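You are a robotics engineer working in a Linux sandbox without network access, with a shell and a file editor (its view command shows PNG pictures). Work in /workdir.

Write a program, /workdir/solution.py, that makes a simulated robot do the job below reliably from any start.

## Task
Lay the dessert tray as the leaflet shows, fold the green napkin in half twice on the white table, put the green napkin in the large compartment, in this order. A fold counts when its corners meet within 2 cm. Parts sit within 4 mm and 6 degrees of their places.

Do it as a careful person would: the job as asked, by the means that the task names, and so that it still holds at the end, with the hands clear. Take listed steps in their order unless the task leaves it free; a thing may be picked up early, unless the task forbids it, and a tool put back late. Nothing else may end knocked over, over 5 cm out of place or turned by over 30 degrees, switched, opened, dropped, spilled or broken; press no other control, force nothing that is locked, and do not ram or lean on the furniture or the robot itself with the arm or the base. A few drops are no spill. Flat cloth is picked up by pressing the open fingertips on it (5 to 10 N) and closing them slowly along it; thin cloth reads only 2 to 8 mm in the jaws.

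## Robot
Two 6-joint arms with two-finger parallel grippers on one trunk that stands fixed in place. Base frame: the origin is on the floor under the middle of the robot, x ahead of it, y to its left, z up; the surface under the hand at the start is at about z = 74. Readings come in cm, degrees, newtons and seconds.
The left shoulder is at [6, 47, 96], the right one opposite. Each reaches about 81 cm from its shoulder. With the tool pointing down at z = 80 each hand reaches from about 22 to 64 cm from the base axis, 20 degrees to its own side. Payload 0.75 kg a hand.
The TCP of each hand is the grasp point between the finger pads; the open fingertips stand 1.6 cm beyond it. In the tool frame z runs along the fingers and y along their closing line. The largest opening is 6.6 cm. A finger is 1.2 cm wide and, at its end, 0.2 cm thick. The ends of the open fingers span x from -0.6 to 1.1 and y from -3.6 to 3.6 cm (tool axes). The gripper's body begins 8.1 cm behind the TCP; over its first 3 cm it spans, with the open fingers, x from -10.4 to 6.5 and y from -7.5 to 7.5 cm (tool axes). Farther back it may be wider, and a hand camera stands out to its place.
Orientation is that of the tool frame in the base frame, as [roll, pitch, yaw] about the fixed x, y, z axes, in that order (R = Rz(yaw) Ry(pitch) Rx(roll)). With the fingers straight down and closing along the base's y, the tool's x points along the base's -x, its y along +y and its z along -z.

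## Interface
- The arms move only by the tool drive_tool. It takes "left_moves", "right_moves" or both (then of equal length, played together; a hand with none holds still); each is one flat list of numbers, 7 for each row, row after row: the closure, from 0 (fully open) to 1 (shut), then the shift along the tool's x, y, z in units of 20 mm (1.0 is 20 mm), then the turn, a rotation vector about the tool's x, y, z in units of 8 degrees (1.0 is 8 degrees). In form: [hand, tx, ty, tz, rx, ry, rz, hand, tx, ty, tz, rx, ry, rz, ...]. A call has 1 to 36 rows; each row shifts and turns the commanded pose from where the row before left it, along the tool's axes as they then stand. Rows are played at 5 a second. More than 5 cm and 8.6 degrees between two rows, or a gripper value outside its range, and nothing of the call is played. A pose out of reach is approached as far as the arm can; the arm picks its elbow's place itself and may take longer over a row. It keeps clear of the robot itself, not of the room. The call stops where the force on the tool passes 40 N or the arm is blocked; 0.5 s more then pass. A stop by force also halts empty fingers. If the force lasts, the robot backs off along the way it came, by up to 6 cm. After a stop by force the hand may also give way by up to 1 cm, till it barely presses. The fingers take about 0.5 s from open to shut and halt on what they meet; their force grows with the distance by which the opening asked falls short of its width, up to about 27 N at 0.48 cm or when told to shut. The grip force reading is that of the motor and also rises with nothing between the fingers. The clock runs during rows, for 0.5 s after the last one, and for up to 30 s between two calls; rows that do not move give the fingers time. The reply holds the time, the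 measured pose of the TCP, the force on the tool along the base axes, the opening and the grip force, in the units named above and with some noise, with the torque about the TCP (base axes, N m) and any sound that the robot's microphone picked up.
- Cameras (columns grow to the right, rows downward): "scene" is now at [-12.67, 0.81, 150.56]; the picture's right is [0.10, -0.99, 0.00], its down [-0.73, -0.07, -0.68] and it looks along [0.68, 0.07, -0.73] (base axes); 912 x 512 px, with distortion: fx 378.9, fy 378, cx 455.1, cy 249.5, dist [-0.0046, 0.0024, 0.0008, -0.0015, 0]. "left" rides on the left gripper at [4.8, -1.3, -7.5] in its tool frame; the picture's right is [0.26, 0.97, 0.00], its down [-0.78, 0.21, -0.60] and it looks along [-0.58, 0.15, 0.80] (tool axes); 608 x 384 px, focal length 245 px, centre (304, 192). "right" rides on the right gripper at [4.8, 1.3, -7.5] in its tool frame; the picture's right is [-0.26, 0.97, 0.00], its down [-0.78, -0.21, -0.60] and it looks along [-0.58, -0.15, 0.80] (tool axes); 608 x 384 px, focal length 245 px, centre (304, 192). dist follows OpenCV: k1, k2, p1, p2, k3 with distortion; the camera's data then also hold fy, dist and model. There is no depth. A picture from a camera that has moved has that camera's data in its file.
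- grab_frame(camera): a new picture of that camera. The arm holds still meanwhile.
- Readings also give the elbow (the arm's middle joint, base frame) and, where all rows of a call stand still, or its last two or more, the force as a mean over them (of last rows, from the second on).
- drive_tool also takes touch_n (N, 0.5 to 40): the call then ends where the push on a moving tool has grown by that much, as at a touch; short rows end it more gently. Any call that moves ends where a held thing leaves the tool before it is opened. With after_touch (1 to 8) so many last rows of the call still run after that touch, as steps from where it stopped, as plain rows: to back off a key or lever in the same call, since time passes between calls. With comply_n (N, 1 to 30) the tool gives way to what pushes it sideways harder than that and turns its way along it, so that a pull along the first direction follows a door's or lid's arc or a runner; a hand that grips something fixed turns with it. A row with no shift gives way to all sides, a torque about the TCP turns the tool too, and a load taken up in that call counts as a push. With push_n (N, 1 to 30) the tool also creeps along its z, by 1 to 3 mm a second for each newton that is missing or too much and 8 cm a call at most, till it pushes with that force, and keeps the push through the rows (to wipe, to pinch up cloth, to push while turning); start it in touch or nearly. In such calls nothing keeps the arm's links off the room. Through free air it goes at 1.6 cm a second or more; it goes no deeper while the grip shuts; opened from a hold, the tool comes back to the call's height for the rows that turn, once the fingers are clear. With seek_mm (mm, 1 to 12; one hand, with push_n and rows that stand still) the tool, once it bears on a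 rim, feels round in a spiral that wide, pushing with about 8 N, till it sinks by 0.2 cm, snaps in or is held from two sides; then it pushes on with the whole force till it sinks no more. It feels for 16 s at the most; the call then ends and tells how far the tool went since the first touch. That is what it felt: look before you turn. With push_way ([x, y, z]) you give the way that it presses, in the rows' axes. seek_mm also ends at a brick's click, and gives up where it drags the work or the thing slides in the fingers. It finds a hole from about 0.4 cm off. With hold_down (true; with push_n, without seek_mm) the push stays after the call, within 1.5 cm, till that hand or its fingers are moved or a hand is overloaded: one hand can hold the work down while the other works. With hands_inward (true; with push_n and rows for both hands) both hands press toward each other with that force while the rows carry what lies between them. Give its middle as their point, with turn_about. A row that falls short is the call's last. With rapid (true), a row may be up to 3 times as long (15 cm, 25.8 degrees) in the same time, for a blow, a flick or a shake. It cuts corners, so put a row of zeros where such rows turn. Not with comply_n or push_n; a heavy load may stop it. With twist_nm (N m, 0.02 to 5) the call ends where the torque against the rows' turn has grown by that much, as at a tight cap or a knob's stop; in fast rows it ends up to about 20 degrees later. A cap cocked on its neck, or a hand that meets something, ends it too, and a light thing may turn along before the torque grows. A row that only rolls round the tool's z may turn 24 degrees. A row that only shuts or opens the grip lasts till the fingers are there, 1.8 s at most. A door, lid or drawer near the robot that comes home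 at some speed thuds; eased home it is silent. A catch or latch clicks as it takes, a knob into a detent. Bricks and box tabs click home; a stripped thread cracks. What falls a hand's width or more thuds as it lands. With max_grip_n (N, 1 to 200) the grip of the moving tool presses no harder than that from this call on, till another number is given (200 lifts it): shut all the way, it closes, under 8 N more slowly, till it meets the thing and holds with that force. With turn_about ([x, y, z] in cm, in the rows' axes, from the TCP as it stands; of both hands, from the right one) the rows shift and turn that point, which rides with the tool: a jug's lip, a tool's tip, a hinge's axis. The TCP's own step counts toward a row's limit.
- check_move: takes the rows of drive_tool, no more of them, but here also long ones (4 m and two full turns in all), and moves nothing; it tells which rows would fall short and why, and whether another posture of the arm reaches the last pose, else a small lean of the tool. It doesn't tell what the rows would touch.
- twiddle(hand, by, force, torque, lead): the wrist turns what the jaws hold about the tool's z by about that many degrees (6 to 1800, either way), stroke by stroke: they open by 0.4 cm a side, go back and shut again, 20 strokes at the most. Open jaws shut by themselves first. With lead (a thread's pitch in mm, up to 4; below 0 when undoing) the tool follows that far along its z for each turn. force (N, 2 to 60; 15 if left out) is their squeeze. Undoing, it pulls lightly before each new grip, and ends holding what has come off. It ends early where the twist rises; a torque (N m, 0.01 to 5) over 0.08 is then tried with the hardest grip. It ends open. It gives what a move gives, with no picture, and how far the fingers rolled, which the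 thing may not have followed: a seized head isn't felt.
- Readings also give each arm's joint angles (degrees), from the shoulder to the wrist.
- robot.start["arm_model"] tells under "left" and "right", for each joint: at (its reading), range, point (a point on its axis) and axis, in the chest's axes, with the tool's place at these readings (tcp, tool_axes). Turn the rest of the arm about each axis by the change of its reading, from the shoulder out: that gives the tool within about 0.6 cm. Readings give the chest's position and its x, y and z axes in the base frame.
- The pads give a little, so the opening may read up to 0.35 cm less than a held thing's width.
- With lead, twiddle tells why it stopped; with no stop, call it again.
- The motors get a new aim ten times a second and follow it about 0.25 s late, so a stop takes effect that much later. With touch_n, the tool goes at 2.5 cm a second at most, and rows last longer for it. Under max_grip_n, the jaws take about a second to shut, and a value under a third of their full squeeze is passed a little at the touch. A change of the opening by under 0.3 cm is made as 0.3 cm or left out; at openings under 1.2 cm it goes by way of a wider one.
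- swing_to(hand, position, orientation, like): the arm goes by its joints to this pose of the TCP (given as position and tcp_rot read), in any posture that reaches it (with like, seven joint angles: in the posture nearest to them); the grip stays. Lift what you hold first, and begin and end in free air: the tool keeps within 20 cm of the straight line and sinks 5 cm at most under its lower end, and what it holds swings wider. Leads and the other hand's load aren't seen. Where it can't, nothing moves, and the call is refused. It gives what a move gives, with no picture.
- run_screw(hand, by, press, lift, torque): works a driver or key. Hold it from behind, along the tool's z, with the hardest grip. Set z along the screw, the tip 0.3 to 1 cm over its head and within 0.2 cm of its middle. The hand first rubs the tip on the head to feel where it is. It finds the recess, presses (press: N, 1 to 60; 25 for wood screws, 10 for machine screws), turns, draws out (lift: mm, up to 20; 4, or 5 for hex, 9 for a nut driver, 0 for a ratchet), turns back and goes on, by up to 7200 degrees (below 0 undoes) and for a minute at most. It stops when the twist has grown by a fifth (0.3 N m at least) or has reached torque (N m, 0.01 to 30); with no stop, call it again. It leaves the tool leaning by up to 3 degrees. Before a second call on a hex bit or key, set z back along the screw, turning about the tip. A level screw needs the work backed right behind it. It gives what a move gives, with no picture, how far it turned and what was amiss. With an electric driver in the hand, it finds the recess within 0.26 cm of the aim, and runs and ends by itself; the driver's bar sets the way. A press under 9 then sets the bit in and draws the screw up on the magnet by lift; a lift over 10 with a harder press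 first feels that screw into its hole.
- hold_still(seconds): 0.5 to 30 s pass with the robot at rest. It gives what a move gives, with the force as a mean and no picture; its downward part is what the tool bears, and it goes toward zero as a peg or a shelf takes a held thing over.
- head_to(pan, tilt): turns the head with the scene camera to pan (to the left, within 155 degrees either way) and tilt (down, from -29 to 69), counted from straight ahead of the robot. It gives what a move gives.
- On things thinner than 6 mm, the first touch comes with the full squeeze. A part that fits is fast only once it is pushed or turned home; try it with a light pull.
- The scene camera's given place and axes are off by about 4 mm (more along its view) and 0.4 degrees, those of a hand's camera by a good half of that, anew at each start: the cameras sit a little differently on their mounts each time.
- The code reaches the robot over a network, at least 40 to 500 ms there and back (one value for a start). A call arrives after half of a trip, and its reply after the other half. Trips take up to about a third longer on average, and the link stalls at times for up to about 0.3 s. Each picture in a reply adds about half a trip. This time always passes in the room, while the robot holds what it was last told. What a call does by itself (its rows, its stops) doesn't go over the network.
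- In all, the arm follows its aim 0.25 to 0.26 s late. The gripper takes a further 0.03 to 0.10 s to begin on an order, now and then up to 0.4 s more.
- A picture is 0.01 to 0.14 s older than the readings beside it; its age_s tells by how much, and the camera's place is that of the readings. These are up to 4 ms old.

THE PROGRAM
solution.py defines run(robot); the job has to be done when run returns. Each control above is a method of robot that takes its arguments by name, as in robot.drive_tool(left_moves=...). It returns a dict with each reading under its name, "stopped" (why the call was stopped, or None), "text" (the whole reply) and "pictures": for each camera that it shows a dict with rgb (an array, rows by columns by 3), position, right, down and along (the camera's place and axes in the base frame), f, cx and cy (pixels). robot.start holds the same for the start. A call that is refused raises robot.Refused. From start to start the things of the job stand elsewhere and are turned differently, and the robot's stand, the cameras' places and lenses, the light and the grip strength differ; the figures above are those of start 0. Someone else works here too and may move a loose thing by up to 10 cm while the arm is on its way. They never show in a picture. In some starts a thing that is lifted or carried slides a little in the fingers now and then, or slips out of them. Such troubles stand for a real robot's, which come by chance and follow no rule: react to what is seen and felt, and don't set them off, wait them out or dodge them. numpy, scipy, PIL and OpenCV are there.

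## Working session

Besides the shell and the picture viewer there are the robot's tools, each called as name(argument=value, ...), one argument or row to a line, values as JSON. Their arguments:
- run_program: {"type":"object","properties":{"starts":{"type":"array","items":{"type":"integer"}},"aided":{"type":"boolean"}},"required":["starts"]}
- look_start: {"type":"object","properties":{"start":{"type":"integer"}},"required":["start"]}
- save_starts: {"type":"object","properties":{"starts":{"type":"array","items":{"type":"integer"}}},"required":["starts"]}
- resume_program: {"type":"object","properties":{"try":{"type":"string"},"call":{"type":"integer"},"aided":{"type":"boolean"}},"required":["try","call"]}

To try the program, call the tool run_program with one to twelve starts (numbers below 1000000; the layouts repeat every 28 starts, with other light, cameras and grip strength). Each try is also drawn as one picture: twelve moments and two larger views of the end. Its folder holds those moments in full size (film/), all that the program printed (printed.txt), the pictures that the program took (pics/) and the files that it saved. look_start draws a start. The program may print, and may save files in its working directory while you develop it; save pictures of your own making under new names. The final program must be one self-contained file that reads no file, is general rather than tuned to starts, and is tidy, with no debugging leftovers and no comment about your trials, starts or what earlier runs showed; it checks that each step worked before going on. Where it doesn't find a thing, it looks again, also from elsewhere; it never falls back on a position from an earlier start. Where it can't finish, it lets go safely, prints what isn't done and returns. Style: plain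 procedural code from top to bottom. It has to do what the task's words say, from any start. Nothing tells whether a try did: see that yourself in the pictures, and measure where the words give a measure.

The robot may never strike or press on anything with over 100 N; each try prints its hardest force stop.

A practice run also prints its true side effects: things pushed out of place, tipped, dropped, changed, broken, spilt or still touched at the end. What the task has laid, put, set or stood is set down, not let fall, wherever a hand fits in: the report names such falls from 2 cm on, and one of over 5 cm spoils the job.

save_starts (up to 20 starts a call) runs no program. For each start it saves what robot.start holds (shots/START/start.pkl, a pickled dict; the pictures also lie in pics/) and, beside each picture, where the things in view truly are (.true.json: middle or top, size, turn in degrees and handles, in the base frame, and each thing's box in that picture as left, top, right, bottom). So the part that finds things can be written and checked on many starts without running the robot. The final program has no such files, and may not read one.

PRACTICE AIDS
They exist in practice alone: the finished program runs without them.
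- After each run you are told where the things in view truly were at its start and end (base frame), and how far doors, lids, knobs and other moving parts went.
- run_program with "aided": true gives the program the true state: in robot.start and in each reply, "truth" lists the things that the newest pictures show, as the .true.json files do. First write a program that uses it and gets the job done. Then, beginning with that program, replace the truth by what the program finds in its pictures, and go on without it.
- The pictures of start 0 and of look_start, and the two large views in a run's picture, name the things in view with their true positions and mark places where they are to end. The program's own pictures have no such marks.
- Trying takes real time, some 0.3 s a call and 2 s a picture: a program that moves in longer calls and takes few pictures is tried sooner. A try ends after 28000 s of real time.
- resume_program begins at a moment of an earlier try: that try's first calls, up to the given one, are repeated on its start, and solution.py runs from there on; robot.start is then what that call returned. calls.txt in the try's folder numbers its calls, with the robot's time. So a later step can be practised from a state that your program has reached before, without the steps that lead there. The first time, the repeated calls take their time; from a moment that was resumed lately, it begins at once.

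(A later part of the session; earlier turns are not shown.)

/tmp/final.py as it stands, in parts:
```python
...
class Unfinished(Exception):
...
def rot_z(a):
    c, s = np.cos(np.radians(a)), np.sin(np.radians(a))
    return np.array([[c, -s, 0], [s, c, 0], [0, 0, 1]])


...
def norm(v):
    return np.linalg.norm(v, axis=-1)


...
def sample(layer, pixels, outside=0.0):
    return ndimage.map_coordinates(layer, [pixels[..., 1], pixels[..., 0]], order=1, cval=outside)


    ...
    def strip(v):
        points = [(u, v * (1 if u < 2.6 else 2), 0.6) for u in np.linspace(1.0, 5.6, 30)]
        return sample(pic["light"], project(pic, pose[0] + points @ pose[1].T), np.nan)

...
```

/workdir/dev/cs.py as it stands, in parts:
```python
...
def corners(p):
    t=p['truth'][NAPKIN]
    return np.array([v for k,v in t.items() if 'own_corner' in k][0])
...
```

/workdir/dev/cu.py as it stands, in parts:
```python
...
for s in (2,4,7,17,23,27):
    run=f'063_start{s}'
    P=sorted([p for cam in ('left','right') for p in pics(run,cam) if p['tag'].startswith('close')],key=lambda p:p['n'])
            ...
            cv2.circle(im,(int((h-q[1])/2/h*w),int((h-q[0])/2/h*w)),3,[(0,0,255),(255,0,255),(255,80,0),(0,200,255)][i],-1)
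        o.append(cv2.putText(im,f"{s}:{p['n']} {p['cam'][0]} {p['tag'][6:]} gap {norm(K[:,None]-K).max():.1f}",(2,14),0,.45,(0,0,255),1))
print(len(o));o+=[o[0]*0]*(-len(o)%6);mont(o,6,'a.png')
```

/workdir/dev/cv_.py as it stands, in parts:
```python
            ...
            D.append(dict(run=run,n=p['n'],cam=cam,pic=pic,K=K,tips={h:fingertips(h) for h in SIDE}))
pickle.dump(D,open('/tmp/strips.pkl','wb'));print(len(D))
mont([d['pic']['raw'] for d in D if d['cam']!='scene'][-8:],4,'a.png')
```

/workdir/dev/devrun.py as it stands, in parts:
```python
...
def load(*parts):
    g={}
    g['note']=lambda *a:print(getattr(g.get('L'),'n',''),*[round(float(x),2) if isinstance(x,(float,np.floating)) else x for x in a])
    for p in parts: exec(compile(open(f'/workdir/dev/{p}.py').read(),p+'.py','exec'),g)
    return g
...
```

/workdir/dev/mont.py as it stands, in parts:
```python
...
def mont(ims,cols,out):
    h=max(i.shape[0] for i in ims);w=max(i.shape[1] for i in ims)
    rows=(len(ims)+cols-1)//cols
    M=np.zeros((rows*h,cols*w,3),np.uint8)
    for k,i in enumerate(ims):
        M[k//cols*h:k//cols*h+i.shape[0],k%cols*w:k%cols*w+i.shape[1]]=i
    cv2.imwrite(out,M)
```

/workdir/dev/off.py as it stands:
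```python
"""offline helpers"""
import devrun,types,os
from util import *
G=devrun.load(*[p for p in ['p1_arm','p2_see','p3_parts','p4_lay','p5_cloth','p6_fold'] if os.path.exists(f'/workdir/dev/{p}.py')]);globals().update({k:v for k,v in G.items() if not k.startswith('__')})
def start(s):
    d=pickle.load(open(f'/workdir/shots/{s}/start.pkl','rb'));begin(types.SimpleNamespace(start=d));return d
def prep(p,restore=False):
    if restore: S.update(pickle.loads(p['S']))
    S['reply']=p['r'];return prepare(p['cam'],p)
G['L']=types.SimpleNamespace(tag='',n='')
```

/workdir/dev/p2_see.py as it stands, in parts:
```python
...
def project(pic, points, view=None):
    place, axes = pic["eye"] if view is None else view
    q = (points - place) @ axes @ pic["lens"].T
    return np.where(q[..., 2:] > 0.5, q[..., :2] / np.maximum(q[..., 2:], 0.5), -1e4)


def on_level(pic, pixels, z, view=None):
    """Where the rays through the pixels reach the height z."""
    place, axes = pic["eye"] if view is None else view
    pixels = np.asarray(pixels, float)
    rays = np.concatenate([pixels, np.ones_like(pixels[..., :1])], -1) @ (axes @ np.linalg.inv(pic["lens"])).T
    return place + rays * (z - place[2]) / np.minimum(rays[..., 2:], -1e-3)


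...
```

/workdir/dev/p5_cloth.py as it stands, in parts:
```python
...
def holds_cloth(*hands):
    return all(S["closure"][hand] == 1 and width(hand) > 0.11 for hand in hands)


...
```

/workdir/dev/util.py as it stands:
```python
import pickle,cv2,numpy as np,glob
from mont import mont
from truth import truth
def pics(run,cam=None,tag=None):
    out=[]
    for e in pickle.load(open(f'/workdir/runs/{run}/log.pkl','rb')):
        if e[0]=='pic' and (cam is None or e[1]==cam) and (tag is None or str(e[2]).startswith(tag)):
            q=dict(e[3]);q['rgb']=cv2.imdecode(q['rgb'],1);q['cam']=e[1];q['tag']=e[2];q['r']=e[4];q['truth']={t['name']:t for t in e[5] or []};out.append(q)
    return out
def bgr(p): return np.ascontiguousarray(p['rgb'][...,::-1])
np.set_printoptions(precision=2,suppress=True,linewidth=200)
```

View /workdir/dev/a.png

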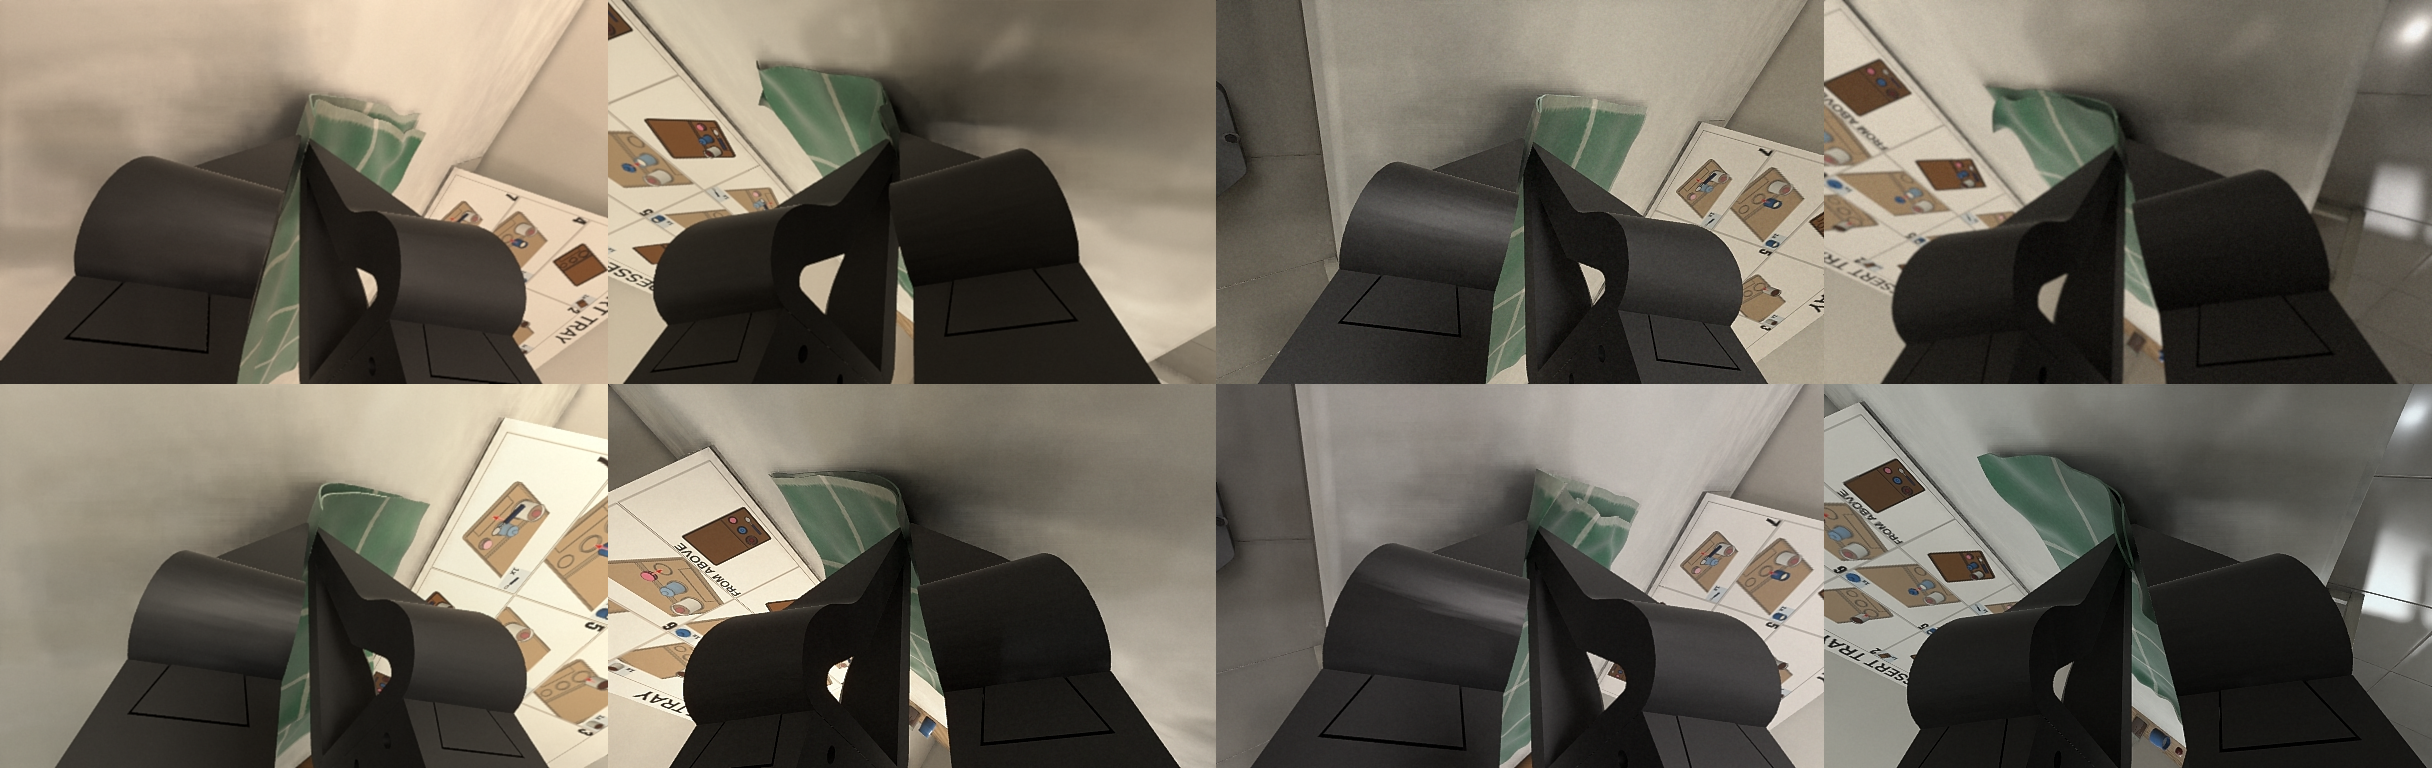

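```bash
cd /workdir/dev; cat > cw.py <<'E'
from cs import *
D=[d for d in pickle.load(open('/tmp/strips.pkl','rb')) if d['cam']!='scene']
o=[]
for d in D:
    pic,K,s=d['pic'],d['K'],SIDE[d['cam']]
    K=K[np.argsort(-s*K[:,1])[:2]];t=d['tips'][d['cam']]
    u=np.arange(17.5,4,-1/15);v=np.arange(-7.5,4.5,1/15)
    Q=np.dstack([t[0]+u[:,None]+0*v,t[1]+s*v[None]+0*u[:,None],np.full((len(u),len(v)),74.25)])
    px=project(pic,Q).astype(np.float32);im=cv2.remap(pic['raw'],px[...,0],px[...,1],cv2.INTER_CUBIC)
    for k in K:
        q=on_level(pic,project(pic,k),74.25)-t
        cv2.circle(im,(int((s*q[1]+7.5)*15),int((17.5-q[0])*15)),2,(0,0,255),-1)
    o.append((norm(K[0]-K[1]),cv2.putText(im,f"{d['run'][1:3]}/{d['run'][9:]} {d['cam'][0]} {norm(K[0]-K[1]):.1f}",(2,12),0,.42,(0,0,255),1)))
o=[i for g,i in sorted(o,key=lambda a:a[0])]
o+=[o[0]*0]*(-len(o)%10);mont(o,10,'a.png')
E
python cw.py; sed -n 13,48p p2_see.py
```

```text
def prepare(camera, shot):
    """A picture without distortion and colour cast, in which the table's brightness is about 1."""
    lens = np.array([[shot["f"], 0, shot["cx"] - 0.5], [0, shot.get("fy", shot["f"]), shot["cy"] - 0.5],
                     [0, 0, 1]])
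    rgb = np.asarray(shot["rgb"], np.float32)
    if shot.get("dist") is not None:
        maps = cv2.initUndistortRectifyMap(lens, np.array(shot["dist"], float), None, lens,
                                           rgb.shape[1::-1], cv2.CV_32FC1)
        rgb = np.clip(cv2.remap(rgb, *maps, cv2.INTER_CUBIC, borderMode=cv2.BORDER_REPLICATE), 0, 255)
    rgb = cv2.GaussianBlur(rgb, (0, 0), 0.7)
    some = rgb[::4, ::4].reshape(-1, 3)
    pale = some[(some.min(1) > 0.62 * some.max(1)) & (some[:, 1] > 80) & (some.max(1) < 250)]
    if len(pale) > 300:
        S["white"][camera] = np.median(pale[pale[:, 1] >= np.median(pale[:, 1])], axis=0)
    rgb = rgb / S["white"][camera]
    red, green, blue = np.moveaxis(np.log(rgb + 0.06), 2, 0)
    pic = {"camera": camera, "lens": lens, "rgb": rgb, "light": rgb @ np.float32([0.3, 0.6, 0.1]),
           "warm": red - blue, "rosy": red + blue - 2 * green, "green": green - np.maximum(red, blue - 0.1),
           "given": (np.array(shot["position"], float), given_axes(shot))}
    pic["vivid"], pic["hue"] = cv2.cartToPolar(pic["warm"], pic["rosy"], angleInDegrees=True)
    pic["wood"] = ((pic["warm"] > 0.2) & (green - blue > 0.07) & (pic["light"] < 0.45 + pic["warm"])).astype(np.float32)
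    pic["fingers"] = np.zeros(rgb.shape[:2], np.float32)
    if camera in SIDE:
        offset, turn = S["mount"][camera]
        R = pic["given"][1] @ turn.T
        pic["joints"], pic["gap"] = inverse(camera, pic["given"][0] - R @ offset, R), width(camera)
        for side in (-1, 1):
            (a, a2), (b, b2) = project(pic, finger_edges(pic, side), mount(camera, S["error"][camera]))
            wedge = np.int32([a + 900 * unit(a2 - a), a, b, b + 900 * unit(b2 - b)])
            cv2.fillPoly(pic["fingers"], [wedge], 1.0)
            cv2.line(pic["fingers"], np.int32(a + 165 * unit(a2 - a)).tolist(), wedge[0].tolist(), 1.0, 60)
        pic["fingers"] = cv2.dilate(pic["fingers"], np.ones((5, 5)))
    pic["eye"] = eye(pic, S["error"][camera])
    return pic
```

View /workdir/dev/a.png

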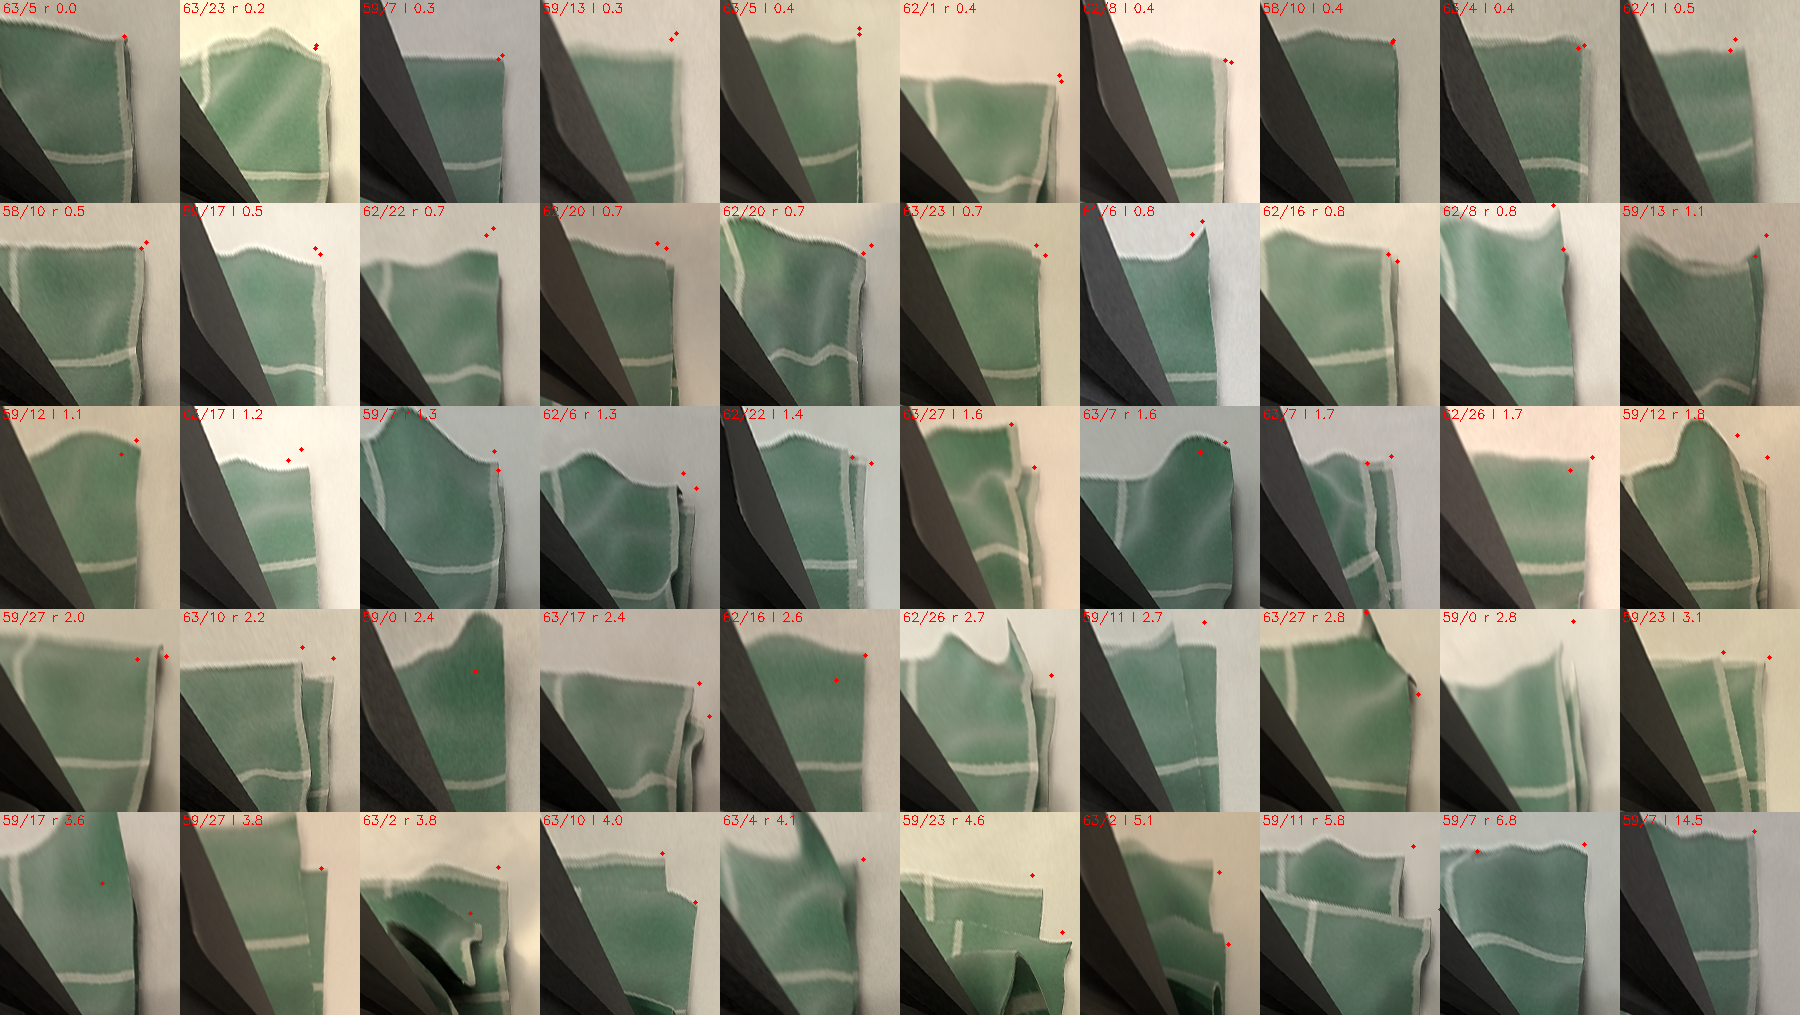

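```bash
cd /workdir/dev; grep -h "## square" ../runs/05[128]_start*/out.txt | sed 's/open.*real/real/'; cat > cx.py <<'E'
from cs import *
import os
if not os.path.exists('/tmp/cor.pkl'):
    C=[]
    for d in pickle.load(open('/tmp/strips.pkl','rb')):
        if d['cam']=='scene':continue
        s=SIDE[d['cam']];K=d['K'];K=K[np.argsort(-s*K[:,1])[:2]]
        C.append((0,norm(K[0]-K[1]),f"{d['run'][1:3]}/{d['run'][9:]}{d['cam'][0]}",d['pic'],at(d['tips'][d['cam']][:2]+[14,1.5*s],TABLE),-135*s))
    for s in (2,4,7,17,23,27):
        P=sorted([p for cam in ('left','right') for p in pics(f'063_start{s}',cam) if p['tag'].startswith('close')],key=lambda p:p['n'])
        for p in P[:2 if s==17 else 9]:
            pic=prep(p,True);pic['raw']=bgr(p);K=corners(p);inward,z=map(float,p['tag'].split()[1:])
            C.append((1,norm(K[:,None]-K).max(),f"{s}:{p['n']}",pic,at(K.mean(0),z),inward))
    C.sort(key=lambda c:c[:2]);pickle.dump(C,open('/tmp/cor.pkl','wb'))
C=pickle.load(open('/tmp/cor.pkl','rb'))
def largest(m):
    labels=ndimage.label(m)[0];return labels==1+np.bincount(labels.ravel(),minlength=2)[1:].argmax()
def spread(pic,place,inward):
    steps=np.arange(-4,6.5,0.1);grid=np.stack(np.meshgrid(steps,steps,indexing='ij'),-1)
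    pixels=project(pic,place+0.25*UP+grid@rot_z(inward-45).T[:2])
    green=sample(pic['green']*(pic['fingers']==0),pixels);red=np.log(0.06+sample(pic['rgb'][...,0],pixels))
    cloth=largest(ndimage.binary_opening(green>0.07,iterations=2))
    fine=cv2.GaussianBlur(red,(0,0),1.0)-cv2.GaussianBlur(red,(0,0),2.5)
    plain=largest(ndimage.binary_opening(cloth&(green>0.14)&(fine<TH),np.ones((18,18))))
    tip,top=[grid[m][grid[m].sum(1).argmin()] if m.any() else np.array([9,9.]) for m in (cloth,plain)]
    box=grid[cloth&(norm(grid-tip)<3.5)].min(0)
    im=cv2.remap(pic['raw'],*np.float32(pixels).transpose(2,0,1),cv2.INTER_CUBIC)
    im=cv2.resize(im,None,fx=1.6,fy=1.6)
    for m,c in ((cloth,(255,0,0)),(plain,(0,255,255))):
        cv2.drawContours(im,[np.int32(k*1.6) for k in cv2.findContours(np.uint8(m),0,1)[0]],-1,c,1)
    for q in (box,top):cv2.circle(im,np.int32((q[::-1]+4)*16).tolist(),2,(0,0,255),-1)
    return norm(top-box),norm(tip-box),im
TH=float(os.environ.get('TH',0.018))
o=[]
for kind,g,name,pic,place,inward in C:
    a,b,im=spread(pic,place,inward)
    cv2.putText(im,f"{name} {g:.1f}",(2,12),0,.42,(0,0,255),1);o.append(cv2.putText(im,f"{a:.1f} {b:.1f}",(2,27),0,.45,(0,0,0),1))
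o+=[o[0]*0]*(-len(o)%11);mont(o,11,'a.png')
E
python cx.py
```

```text
46 ## square t 380.1 real 416
48 ## square t 399.2 real 415
599 ## square t 984.3 real 2232
```

View /workdir/dev/a.png

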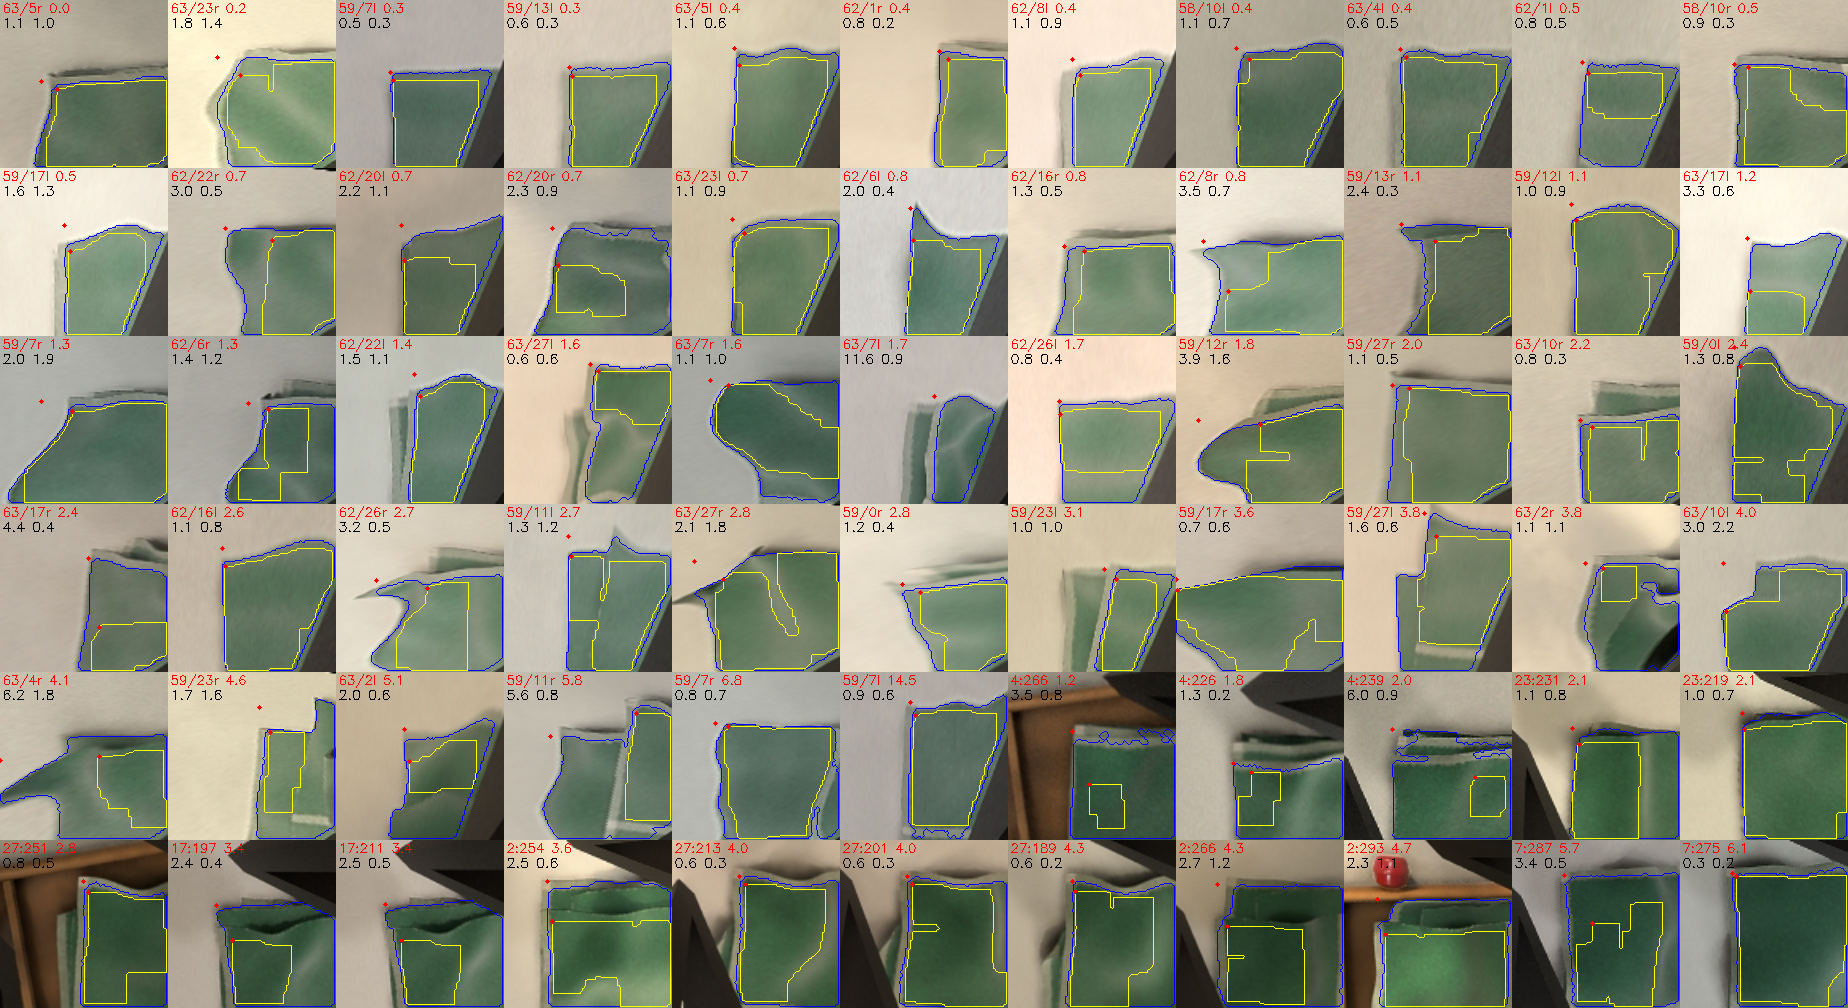

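```bash
cd /workdir/dev; ls -d ../runs/05[1-9]_* | tr '\n' ' '; nproc; head -3 ../runs/051_start0/out.txt | cut -c1-100; python - <<'E'
s=open('cx.py').read()
a=s.index("    green=sample(pic['green']*");b=s.index("    im=cv2.remap(pic['raw']")
s=s[:a]+'''    green=sample(pic['green']*(pic['fingers']==0),pixels);red=np.log(0.1+sample(pic['light'],pixels))
    cloth=largest(cv2.morphologyEx(np.uint8(ndimage.binary_opening(green>0.07)),cv2.MORPH_CLOSE,np.ones((13,13))))
    fine=abs(cv2.GaussianBlur(red,(0,0),1.0)-cv2.GaussianBlur(red,(0,0),2.0))
    plain=largest(ndimage.binary_opening(cloth&(green>0.1)&(fine<TH),np.ones((18,18))))
    tip,top=[grid[m][grid[m].sum(1).argmin()] if m.any() else np.array([9,9.]) for m in (cloth,plain)]
    box=grid[cloth&(norm(grid-tip)<3.5)].min(0)
    rag=max(np.ptp(steps[m[:,(abs(steps-t-2.7)<2.1)&m.any(0)].argmax(0)]) for m,t in ((cloth,tip[1]),(cloth.T,tip[0])))
'''+s[b:]
s=s.replace("norm(tip-box),im","rag,im")
open('cx.py','w').write(s)
E
TH=0.014 python cx.py
```

```text
../runs/051_start0 ../runs/052_start0 ../runs/053_start4 ../runs/054_start0 ../runs/055_start0 ../runs/056_start0 ../runs/057_start0 ../runs/058_start1 ../runs/058_start10 ../runs/058_start12 ../runs/058_start18 ../runs/058_start2 ../runs/058_start21 ../runs/058_start22 ../runs/058_start24 ../runs/058_start3 ../runs/058_start6 ../runs/058_start7 ../runs/058_start9 ../runs/059_start0 ../runs/059_start10 ../runs/059_start11 ../runs/059_start12 ../runs/059_start13 ../runs/059_start17 ../runs/059_start19 ../runs/059_start23 ../runs/059_start27 ../runs/059_start4 ../runs/059_start5 ../runs/059_start7 2
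0 [ 45.73 -28.37 -95.  ]
1 STATE 278.6 [] 0.79 [([32.0, -12.0], 93), ([56.0, -8.0], 149), ([57.0, 22.0], 68), ([28.0, 19.0], 
1 FLAT [43.29  4.73] [29.78 32.37] 4.24 0.9
```

View /workdir/dev/a.png

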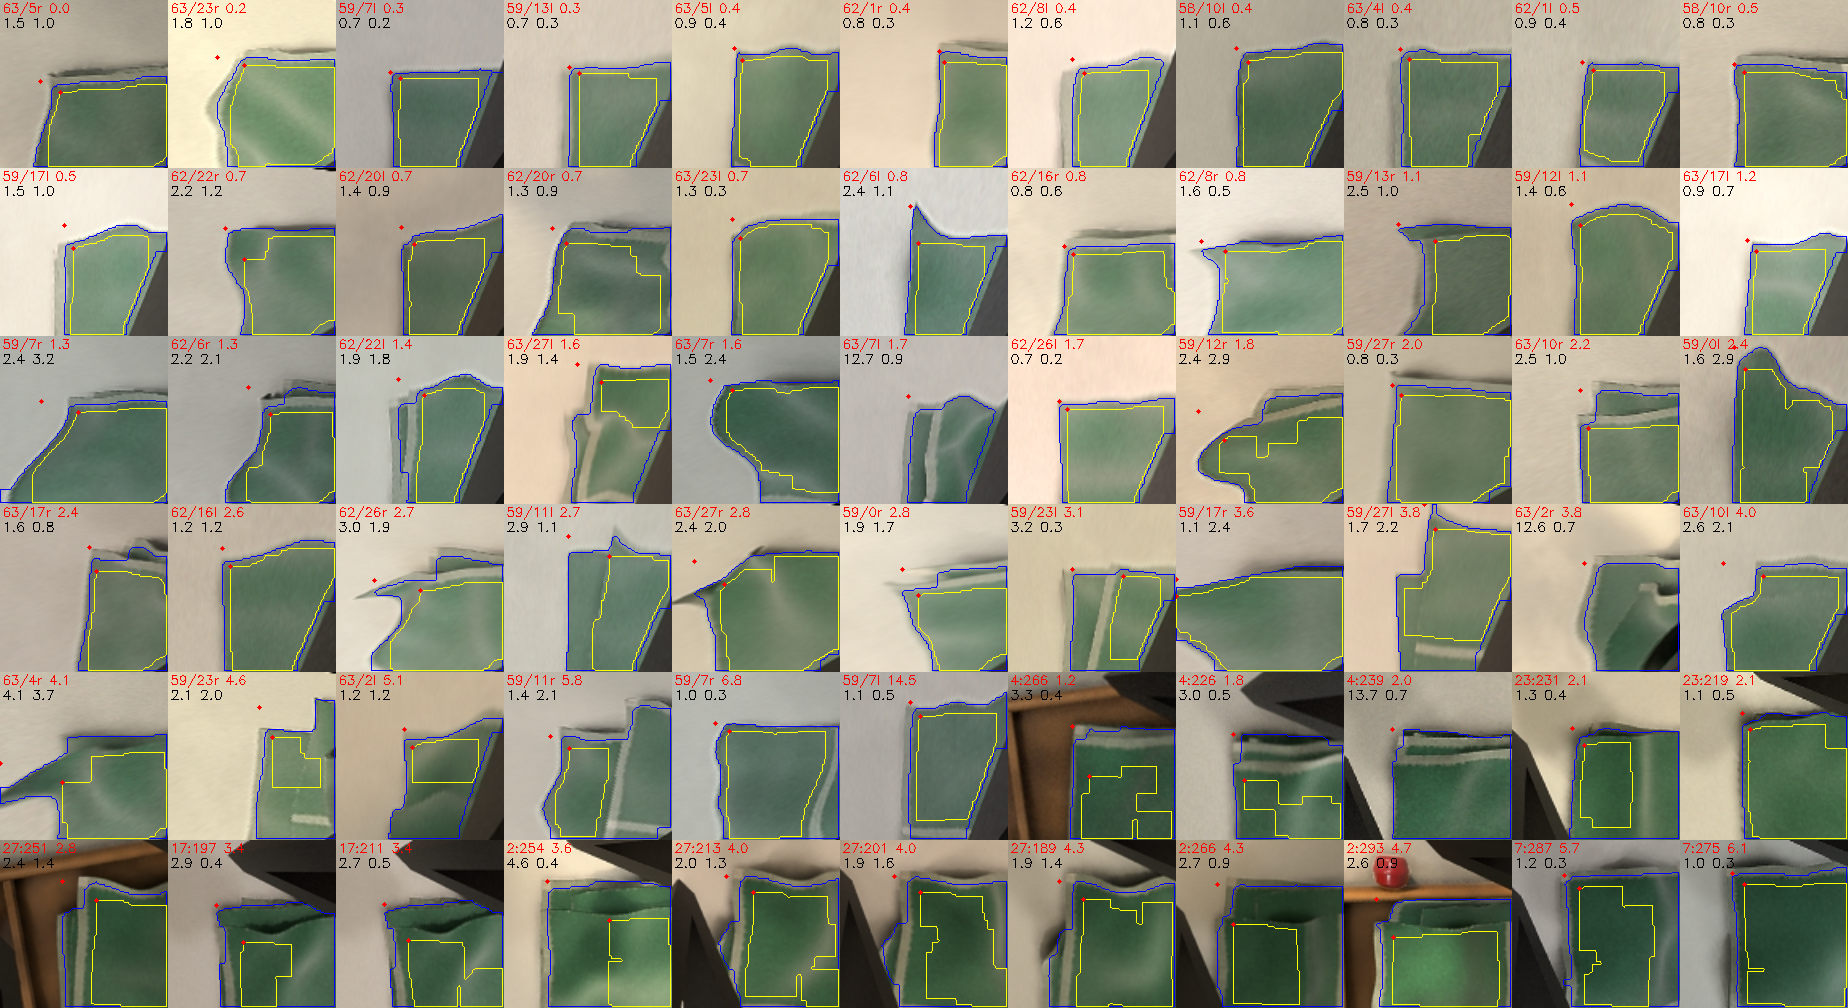

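```bash
cd /workdir/dev; for r in 062_start26 059_start11 059_start27 063_start10 063_start5 062_start6 062_start1 062_start8 059_start12 059_start17; do echo == $r; awk '/## strip/{f=1} f' ../runs/$r/out.txt | grep -E "STATE|## s|STRIP |FOLD" | sed -E 's/ \[\(.*//' | cut -c1-70 | tr '\n' '|' | cut -c1-900; echo; done; cat st.py | head -30
```

```text
== 062_start26
657 ## strip t 1091.6 open 0.49 R [1.  2.3 1.2] L [0.9 1.5 0. ] [0 1 3|658 STRIP [14.75 15.   14.  ] [7.4 7.5 8.  7.6 7.9 8.  8.  8.1 7.9 8. |

== 059_start11
206 ## strip t 459.1 open 0.53 R [ 5.5  1.9 -0.5] L [ 0.1  2.7 -0.5] [|207 STRIP [15.25 15.75 16.  ] [12.3 12.4 11.9 11.5 11.4 11.1 11.2 10.4|211 STATE 468.2 [] 0.51|221 STATE 498.6 ['left'] 0.35|232 STATE 524.6 ['left', 'right'] 0.39|247 STATE 562.3 [] 0.38|258 STATE 588.0 ['left'] 0.28|269 STATE 614.9 ['left', 'right'] 0.24|273 STATE 623.8 [] 0.32|284 STATE 650.2 ['left'] 0.29|295 STATE 682.0 ['left', 'right'] 0.61|299 STATE 690.6 [] 0.63|314 STATE 730.4 [] 0.64|325 STATE 762.0 ['left'] 0.23|336 STATE 792.6 ['left', 'right'] 0.27|

== 059_start27
136 ## strip t 315.2 open 0.52 R [ 0.1  2.  -0.1] L [-3.1  2.2 -0.5] [|137 STRIP [14.75 16.   17.  ] [7.6 7.7 7.8 8.  8.1 8.2 8.1 8.  8.1 8.2|141 STATE 324.3 [] 0.49|151 STATE 350.6 ['left'] 0.31|162 STATE 382.4 ['left', 'right'] 0.4|177 STATE 429.3 [] 0.33|188 STATE 455.8 ['left'] 0.27|199 STATE 482.2 ['left', 'right'] 0.39|215 STATE 522.1 [] 0.37|225 STATE 549.8 ['left'] 0.34|235 STATE 579.4 ['left', 'right'] 0.39|250 STATE 612.5 [] 0.35|260 STATE 638.5 ['left'] 0.34|270 STATE 663.7 ['left', 'right'] 0.39|285 STATE 702.0 [] 0.76|299 STATE 743.7 [] 0.86|299 FOLD [47.07  5.12] 29.38 88.54 60 -6.0 [True, True]|

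== 063_start10
206 ## strip t 510.6 open 0.5 R [0.7 2.1 0. ] L [-3.3  2.2  0. ] [0 1 |207 STRIP [14.75 14.25 14.5 ] [ 7.8  7.7  7.7  7.9  7.8  8.2  8.4  8.6|214 STATE 533.5 ['left'] 0.26|218 STATE 543.2 [] 0.27|228 STATE 575.9 ['left'] 0.27|240 STATE 603.4 ['left', 'right'] 0.33|244 STATE 613.5 [] 0.35|255 STATE 642.6 ['left'] 0.4|265 STATE 667.1 ['left', 'right'] 0.36|269 STATE 676.9 [] 0.42|

== 063_start5
131 ## strip t 327.6 open 0.48 R [0. 0. 0.] L [-0.4  0.   0. ] [0 1 2 |132 STRIP [14.25 16.25 14.5 ] [ 7.4  7.7  8.   8.   8.3  9.1 10.1  9.6|139 STATE 350.2 ['left'] 0.29|150 STATE 382.1 ['left', 'right'] 0.18 []|154 STATE 391.1 [] 0.22|164 STATE 423.5 ['left'] 0.17|168 STATE 445.9 [] 0.2|179 STATE 480.1 ['left'] 0.23|183 STATE 488.3 [] 0.24|194 STATE 517.9 ['left'] 0.26|206 STATE 546.2 ['left', 'right'] 0.23 []|210 STATE 559.8 [] 0.29|220 STATE 590.6 ['left'] 0.27|

== 062_start6
592 ## strip t 1021.5 open 0.49 R [1.  0.9 0. ] L [-0.2  0.7  0.3] [0 |593 STRIP [13.25 13.75 14.  ] [7.4 7.9 8.1 7.8 8.1 8.  8.  7.7 8.2 8.2|600 ## square t 1041.2 open 0.27 gap 3.06 K [49.9 -4.9 74.2] [[-1.0, -|605 STATE 1068.4 ['left'] 0.29|609 STATE 1078.2 [] 0.31|619 STATE 1113.3 ['left'] 0.32|630 STATE 1138.8 [] 0.32|641 STATE 1175.8 ['left'] 0.37|652 STATE 1203.7 ['left', 'right'] 0.41|

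== 062_start1
559 ## strip t 927.1 open 0.49 R [0.4 0.2 0. ] L [0.2 0.4 0.2] [0 1 3 |560 STRIP [13.5 14.  14.5] [7.5 7.2 7.4 7.3 7.8 8.  7.9 7.6 8.1 7.8 8.|568 ## square t 948.8 open 0.27 gap 2.41 K [50.  -5.4 74.2] [[-0.9, -0|573 STATE 976.6 ['left'] 0.24|577 STATE 986.7 [] 0.24|587 STATE 1022.7 ['left'] 0.24|599 STATE 1058.1 ['left', 'right'] 0.25 []|603 STATE 1067.7 [] 0.27|615 STATE 1098.7 ['left'] 0.28|619 STATE 1107.5 [] 0.31|630 STATE 1144.9 ['left'] 0.31|642 STATE 1179.2 ['left', 'right'] 0.42|

== 062_start8
585 ## strip t 1094.3 open 0.49 R [-0.2  0.  -0.8] L [-0.1  0.4  0. ] |586 STRIP [15.   14.25 14.  ] [8.1 8.2 8.5 8.3 8.4 8.2 8.1 7.9 8.2 8.3|599 ## square t 1126.3 open 0.27 gap 1.94 K [50.4 -3.6 74.5] [[-1.1, -|

== 059_start12
293 ## strip t 660.7 open 0.5 R [0.3 1.7 0.4] L [0.1 1.1 0.3] [0 3 1 2|294 STRIP [15.25 14.5  15.  ] [8.3 8.3 7.8 7.6 7.6 7.9 7.9 7.7 8.  7.7|307 ## square t 693.3 open 0.25 gap 2.61 K [50.4 -4.6 74.6] [[0.1, -0.|

== 059_start17
251 ## strip t 683.0 open 0.47 R [-2.2  2.2 -1.9] L [-0.4  0.3  0. ] [|252 STRIP [15.   14.25 14.5 ] [8.6 8.3 8.3 7.7 8.  7.9 7.9 7.6 7.8 7.8|265 ## square t 720.6 open 0.27 gap 3.5 K [48.9 -3.8 75.7] [[0.2, -0.9|

"""st.py run,run.. [cols] [a b]: top views of the napkin states"""
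import cv2,numpy as np,sys,pickle,devrun
from util import *
g=devrun.load('p1_arm','p2_see','p3_parts','p4_lay','p5_cloth');S=g['S']
n=int(sys.argv[2]) if len(sys.argv)>2 else 10;a,b=map(int,sys.argv[3:5]) if len(sys.argv)>4 else (0,1e9);o=[]
for run in sys.argv[1].split(','):
    for p in pics(run,'scene','state'):
        if not a<=p['n']<=b or 'spread_out' not in p['who'] and 'strip_is' not in p['who']: continue
        S.update(pickle.loads(p['S']));S['reply']=p['r'];pic=g['prepare']('scene',p)
        im=np.dstack([g['from_above'](pic,np.float32(c),74.2) for c in np.moveaxis(bgr(p),2,0)]).astype(np.uint8)[10:250,235:505][::-1,::-1]
        w=1700//n;o.append(cv2.putText(cv2.resize(im,(w,w*240//270),interpolation=cv2.INTER_AREA),f"{run.split('t')[-1]}:{p['n']}",(3,12),0,.45,(0,0,255),1))
o+=[o[0]*0]*(-len(o)%n)
mont(o,n,'a.png')
```

```bash
cd /workdir/dev; cat > pr.py <<'E'
from cs import *
for run in '059_start11 059_start27 063_start10 063_start5 062_start6 062_start1 059_start7 059_start13 062_start20'.split():
    l=[l for l in open(f'../runs/{run}/out.txt') if '## strip' in l][0];n=int(l.split()[0]);o=[int(x) for x in l.split('[')[-1].strip(']\n').split()]
    out=[]
    for p in pics(run,'scene','state'):
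        if p['n']>n and 'spread_out' in p['who']:
            try:K=corners(p)
            except Exception: continue
            S.update(pickle.loads(p['S']));S['reply']=p['r']
            out.append('%s %.0f/%.0f'%(''.join(h[0] for h in SIDE if holds_cloth(h)) or '-',norm(K[o[0]]-K[o[1]]),norm(K[o[2]]-K[o[3]])))
    print(run,' | '.join(out))
E
python pr.py
```

```text
059_start11 - 6/3 | l 5/6 | lr 3/12 | - 3/19 | l 4/25 | lr 12/23 | - 13/25 | l 23/11 | lr 25/27 | - 26/32 | - 32/29 | l 13/29 | lr 18/30
059_start27 - 2/4 | l 3/4 | lr 6/14 | - 6/11 | l 11/25 | lr 27/25 | - 23/20 | l 18/28 | lr 22/30 | - 28/20 | l 23/28 | lr 24/21 | - 19/23 | - 24/25
063_start10 l 0/6 | - 0/6 | l 5/6 | lr 3/9 | - 5/9 | l 20/19 | lr 19/28 | - 19/27
063_start5 l 8/2 | lr 4/2 | - 5/2 | l 8/6 | - 8/6 | l 9/4 | - 9/5 | l 11/2 | lr 4/2 | - 4/3 | l 14/4
062_start6 l 1/4 | - 1/4 | l 11/10 | - 10/10 | l 17/20 | lr 23/20
062_start1 l 3/6 | - 3/6 | l 8/6 | lr 7/5 | - 7/5 | l 9/1 | - 9/1 | l 12/2 | lr 11/18
059_start7 - 1/2 | - 7/5 | l 9/7 | lr 26/12 | - 29/32 | - 30/33 | - 13/5 | l 9/12 | - 9/13 | l 7/4 | - 7/3
059_start13 - 2/1 | - 2/3 | l 1/3 | lr 2/6 | - 3/6 | l 3/18 | - 3/18 | l 30/12 | lr 31/22 | - 23/25 | l 9/14 | - 7/14
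062_start20 - 0/2 | - 2/2 | l 12/24 | lr 17/30 | - 18/30 | - 33/28 | - 32/31
```

```bash
cd /workdir/dev; cat xc.py | head -40
```

```text
import pickle,glob,os,time
START=int(os.getcwd().split('start')[-1].split('_')[0]) if 'start' in os.getcwd() else 0
def restore(robot):
    f=f"/workdir/dev/ck/{START}_{robot.start['t']:.1f}.pkl"
    if os.path.exists(f): st=pickle.load(open(f,'rb'))
    else:
        fs=glob.glob(f"/workdir/dev/ck/{START}_*.pkl");f=min(fs,key=lambda f:abs(float(f.split('_')[-1][:-4])-robot.start['t']));print('nearest',f,robot.start['t']);st=pickle.load(open(f,'rb'))
    S.update(st);S.update(robot=robot,reply=robot.start)
def ck(tag):
    if "/tmp/" in os.getcwd(): return
    r=S['robot'].hold_still(seconds=0.5);S['reply']=r
    pickle.dump({a:b for a,b in S.items() if a not in('robot','reply')},open(f"/workdir/dev/ck/{START}_{r['t']:.1f}.pkl",'wb'));note('CHECKPOINT',tag,r['t'])
def snapshot(tag,*cams):
    L.tag=tag
    for c in cams or ['scene']: S['robot'].grab_frame(camera=c)
    L.tag=''
    if NAPKIN not in L.truth: return
    t=L.truth[NAPKIN];C=np.array(t['own_corners']);D=norm(C[:,None]-C)
    if tag=='laid': result()
    elif tag=='strip':
        o=C[:,1].argsort();note('##',tag,'t',S['reply']['t'],'open',t['lies_open'],'R',(C[o[1]]-C[o[0]]).round(1),'L',(C[o[3]]-C[o[2]]).round(1),o)
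    else: note('##',tag,'t',S['reply']['t'],'open',t['lies_open'],'gap',D.max(),'K',C.mean(0).round(1),(C-C.mean(0)).round(1).tolist(),'real',round(time.time()-L.t0))
    return C
def result():
    T=L.truth;t=T[TRAY];o=[]
    for n in PARTS:
        m=PARTS[n]['on'] if PARTS[n]['on']!=TRAY else n;e=(np.array(T[n]['centre'])-t['centre'])[:2]@rot_z(t['yaw'])[:2,:2]-PARTS[m]['place'][:2]
        o+=[n[-3:],'%.0f,%.0f'%tuple(e*10),*(['y%d'%wrap(T[n]['yaw']-t['yaw'])] if n in(JUG,SPOON) else []),*(['TILT',T[n]['tilt']] if T[n]['tilt'] else [])]
    note('## parts t',S['reply']['t'],*o)
def from_log(robot,run):
    log=pickle.load(open(f'/workdir/runs/{run}/log.pkl','rb'));t=robot.start['t']
    e=min((e for e in log if e[0]=='pic'),key=lambda e:abs(e[4]['t']-t));print('from log',e[3]['n'],e[4]['t'],t)
    S.update(pickle.loads(e[3]['S']));S.update(robot=robot,reply=robot.start if 'left_position' in robot.start else e[4]);S.setdefault('twist',{})
def quick_start(robot):
    begin(robot);S.update(pickle.load(open(f'/workdir/dev/cal/{START}.pkl','rb')))
    overview();T=L.truth;S['tray']=np.r_[T[TRAY]['centre'][:2],T[TRAY]['yaw']]
    for k,n in list(enumerate([GLASS,JUG,LID,CHERRY,MACARON,SPOON]))*2:
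        if k==0 and S['reply']['t']>8: overview()
        t=T[n];part=PARTS[n]
        if t["centre"][1]<(-20 if k<2 else -14) or t["centre"][1]>60 or on_tray(np.array(t["centre"])): continue
```

```bash
cd /workdir/dev; cat sk.py | head -30; python sk.py 2>&1 | tail -30 | cut -c1-200
```

```text
import sys
from cs import *
G['note']=lambda *a:0
for run in sys.argv[1:]:
    lines=open(f'/workdir/runs/{run}/out.txt').read().split('\n')
    P={p['n']:p for p in pics(run,'scene')}
    goals=[int(l.split()[0]) for l in lines if ' GOAL ' in l];sw={int(l.split()[0]):l for l in lines if ' SWUNG ' in l}
    for g in goals:
        s=[k for k in sw if g<k<g+14]
        if not s: continue
        pic=prep(P[g],True);cloth=cloth_map(pic);K=corners(P[g]);Lm=K[:,1]>12
        middle=np.array([fingertips('left')[0]-2.2,fingertips('left')[1]-15])
        line=stripe(pic,cloth,middle+[8.2,0],90,3.0)-middle;line=line[abs(line[:,1]+2)<12]
        sk=-np.degrees(np.polyfit(line[:,1],line[:,0],1)[0])
        v=[]
        for y in(-8.35,0,8.35):
            l=stripe(pic,cloth,middle+[8.2,y],0,3.0)-middle;l=l[l[:,0]>4];c=np.polyfit(l[:,0],l[:,1]-y,1);v+=[(np.degrees(c[0]),np.polyval(c,15))]
        v=np.array(v)
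        far=lambda cl,y:MAP_XY[cl&(abs(MAP_XY[...,1]-middle[1]-y)<1.5),0].max()
        true=heading(K[Lm].mean(0)-K[~Lm].mean(0))-90
        pic2=prep(P[s[0]],True);cl2=cloth_map(pic2);K2=corners(P[s[0]])
        print(run,'stripe %.1f edge %.1f true %.1f'%(sk,-np.degrees((far(cloth,13)-far(cloth,-13))/26),true),'vert',v[:,0].round(1),v[:,1].round(1),'mid %.1f'%(K[:,1].mean()-middle[1]),sw[s[0]].split('SWUNG')[1][:14],'err',(K2[Lm].mean(0)-K2[~Lm].mean(0))[:2],'grow',far(cl2,-13)-far(cloth,-13),S.get('border'))
```

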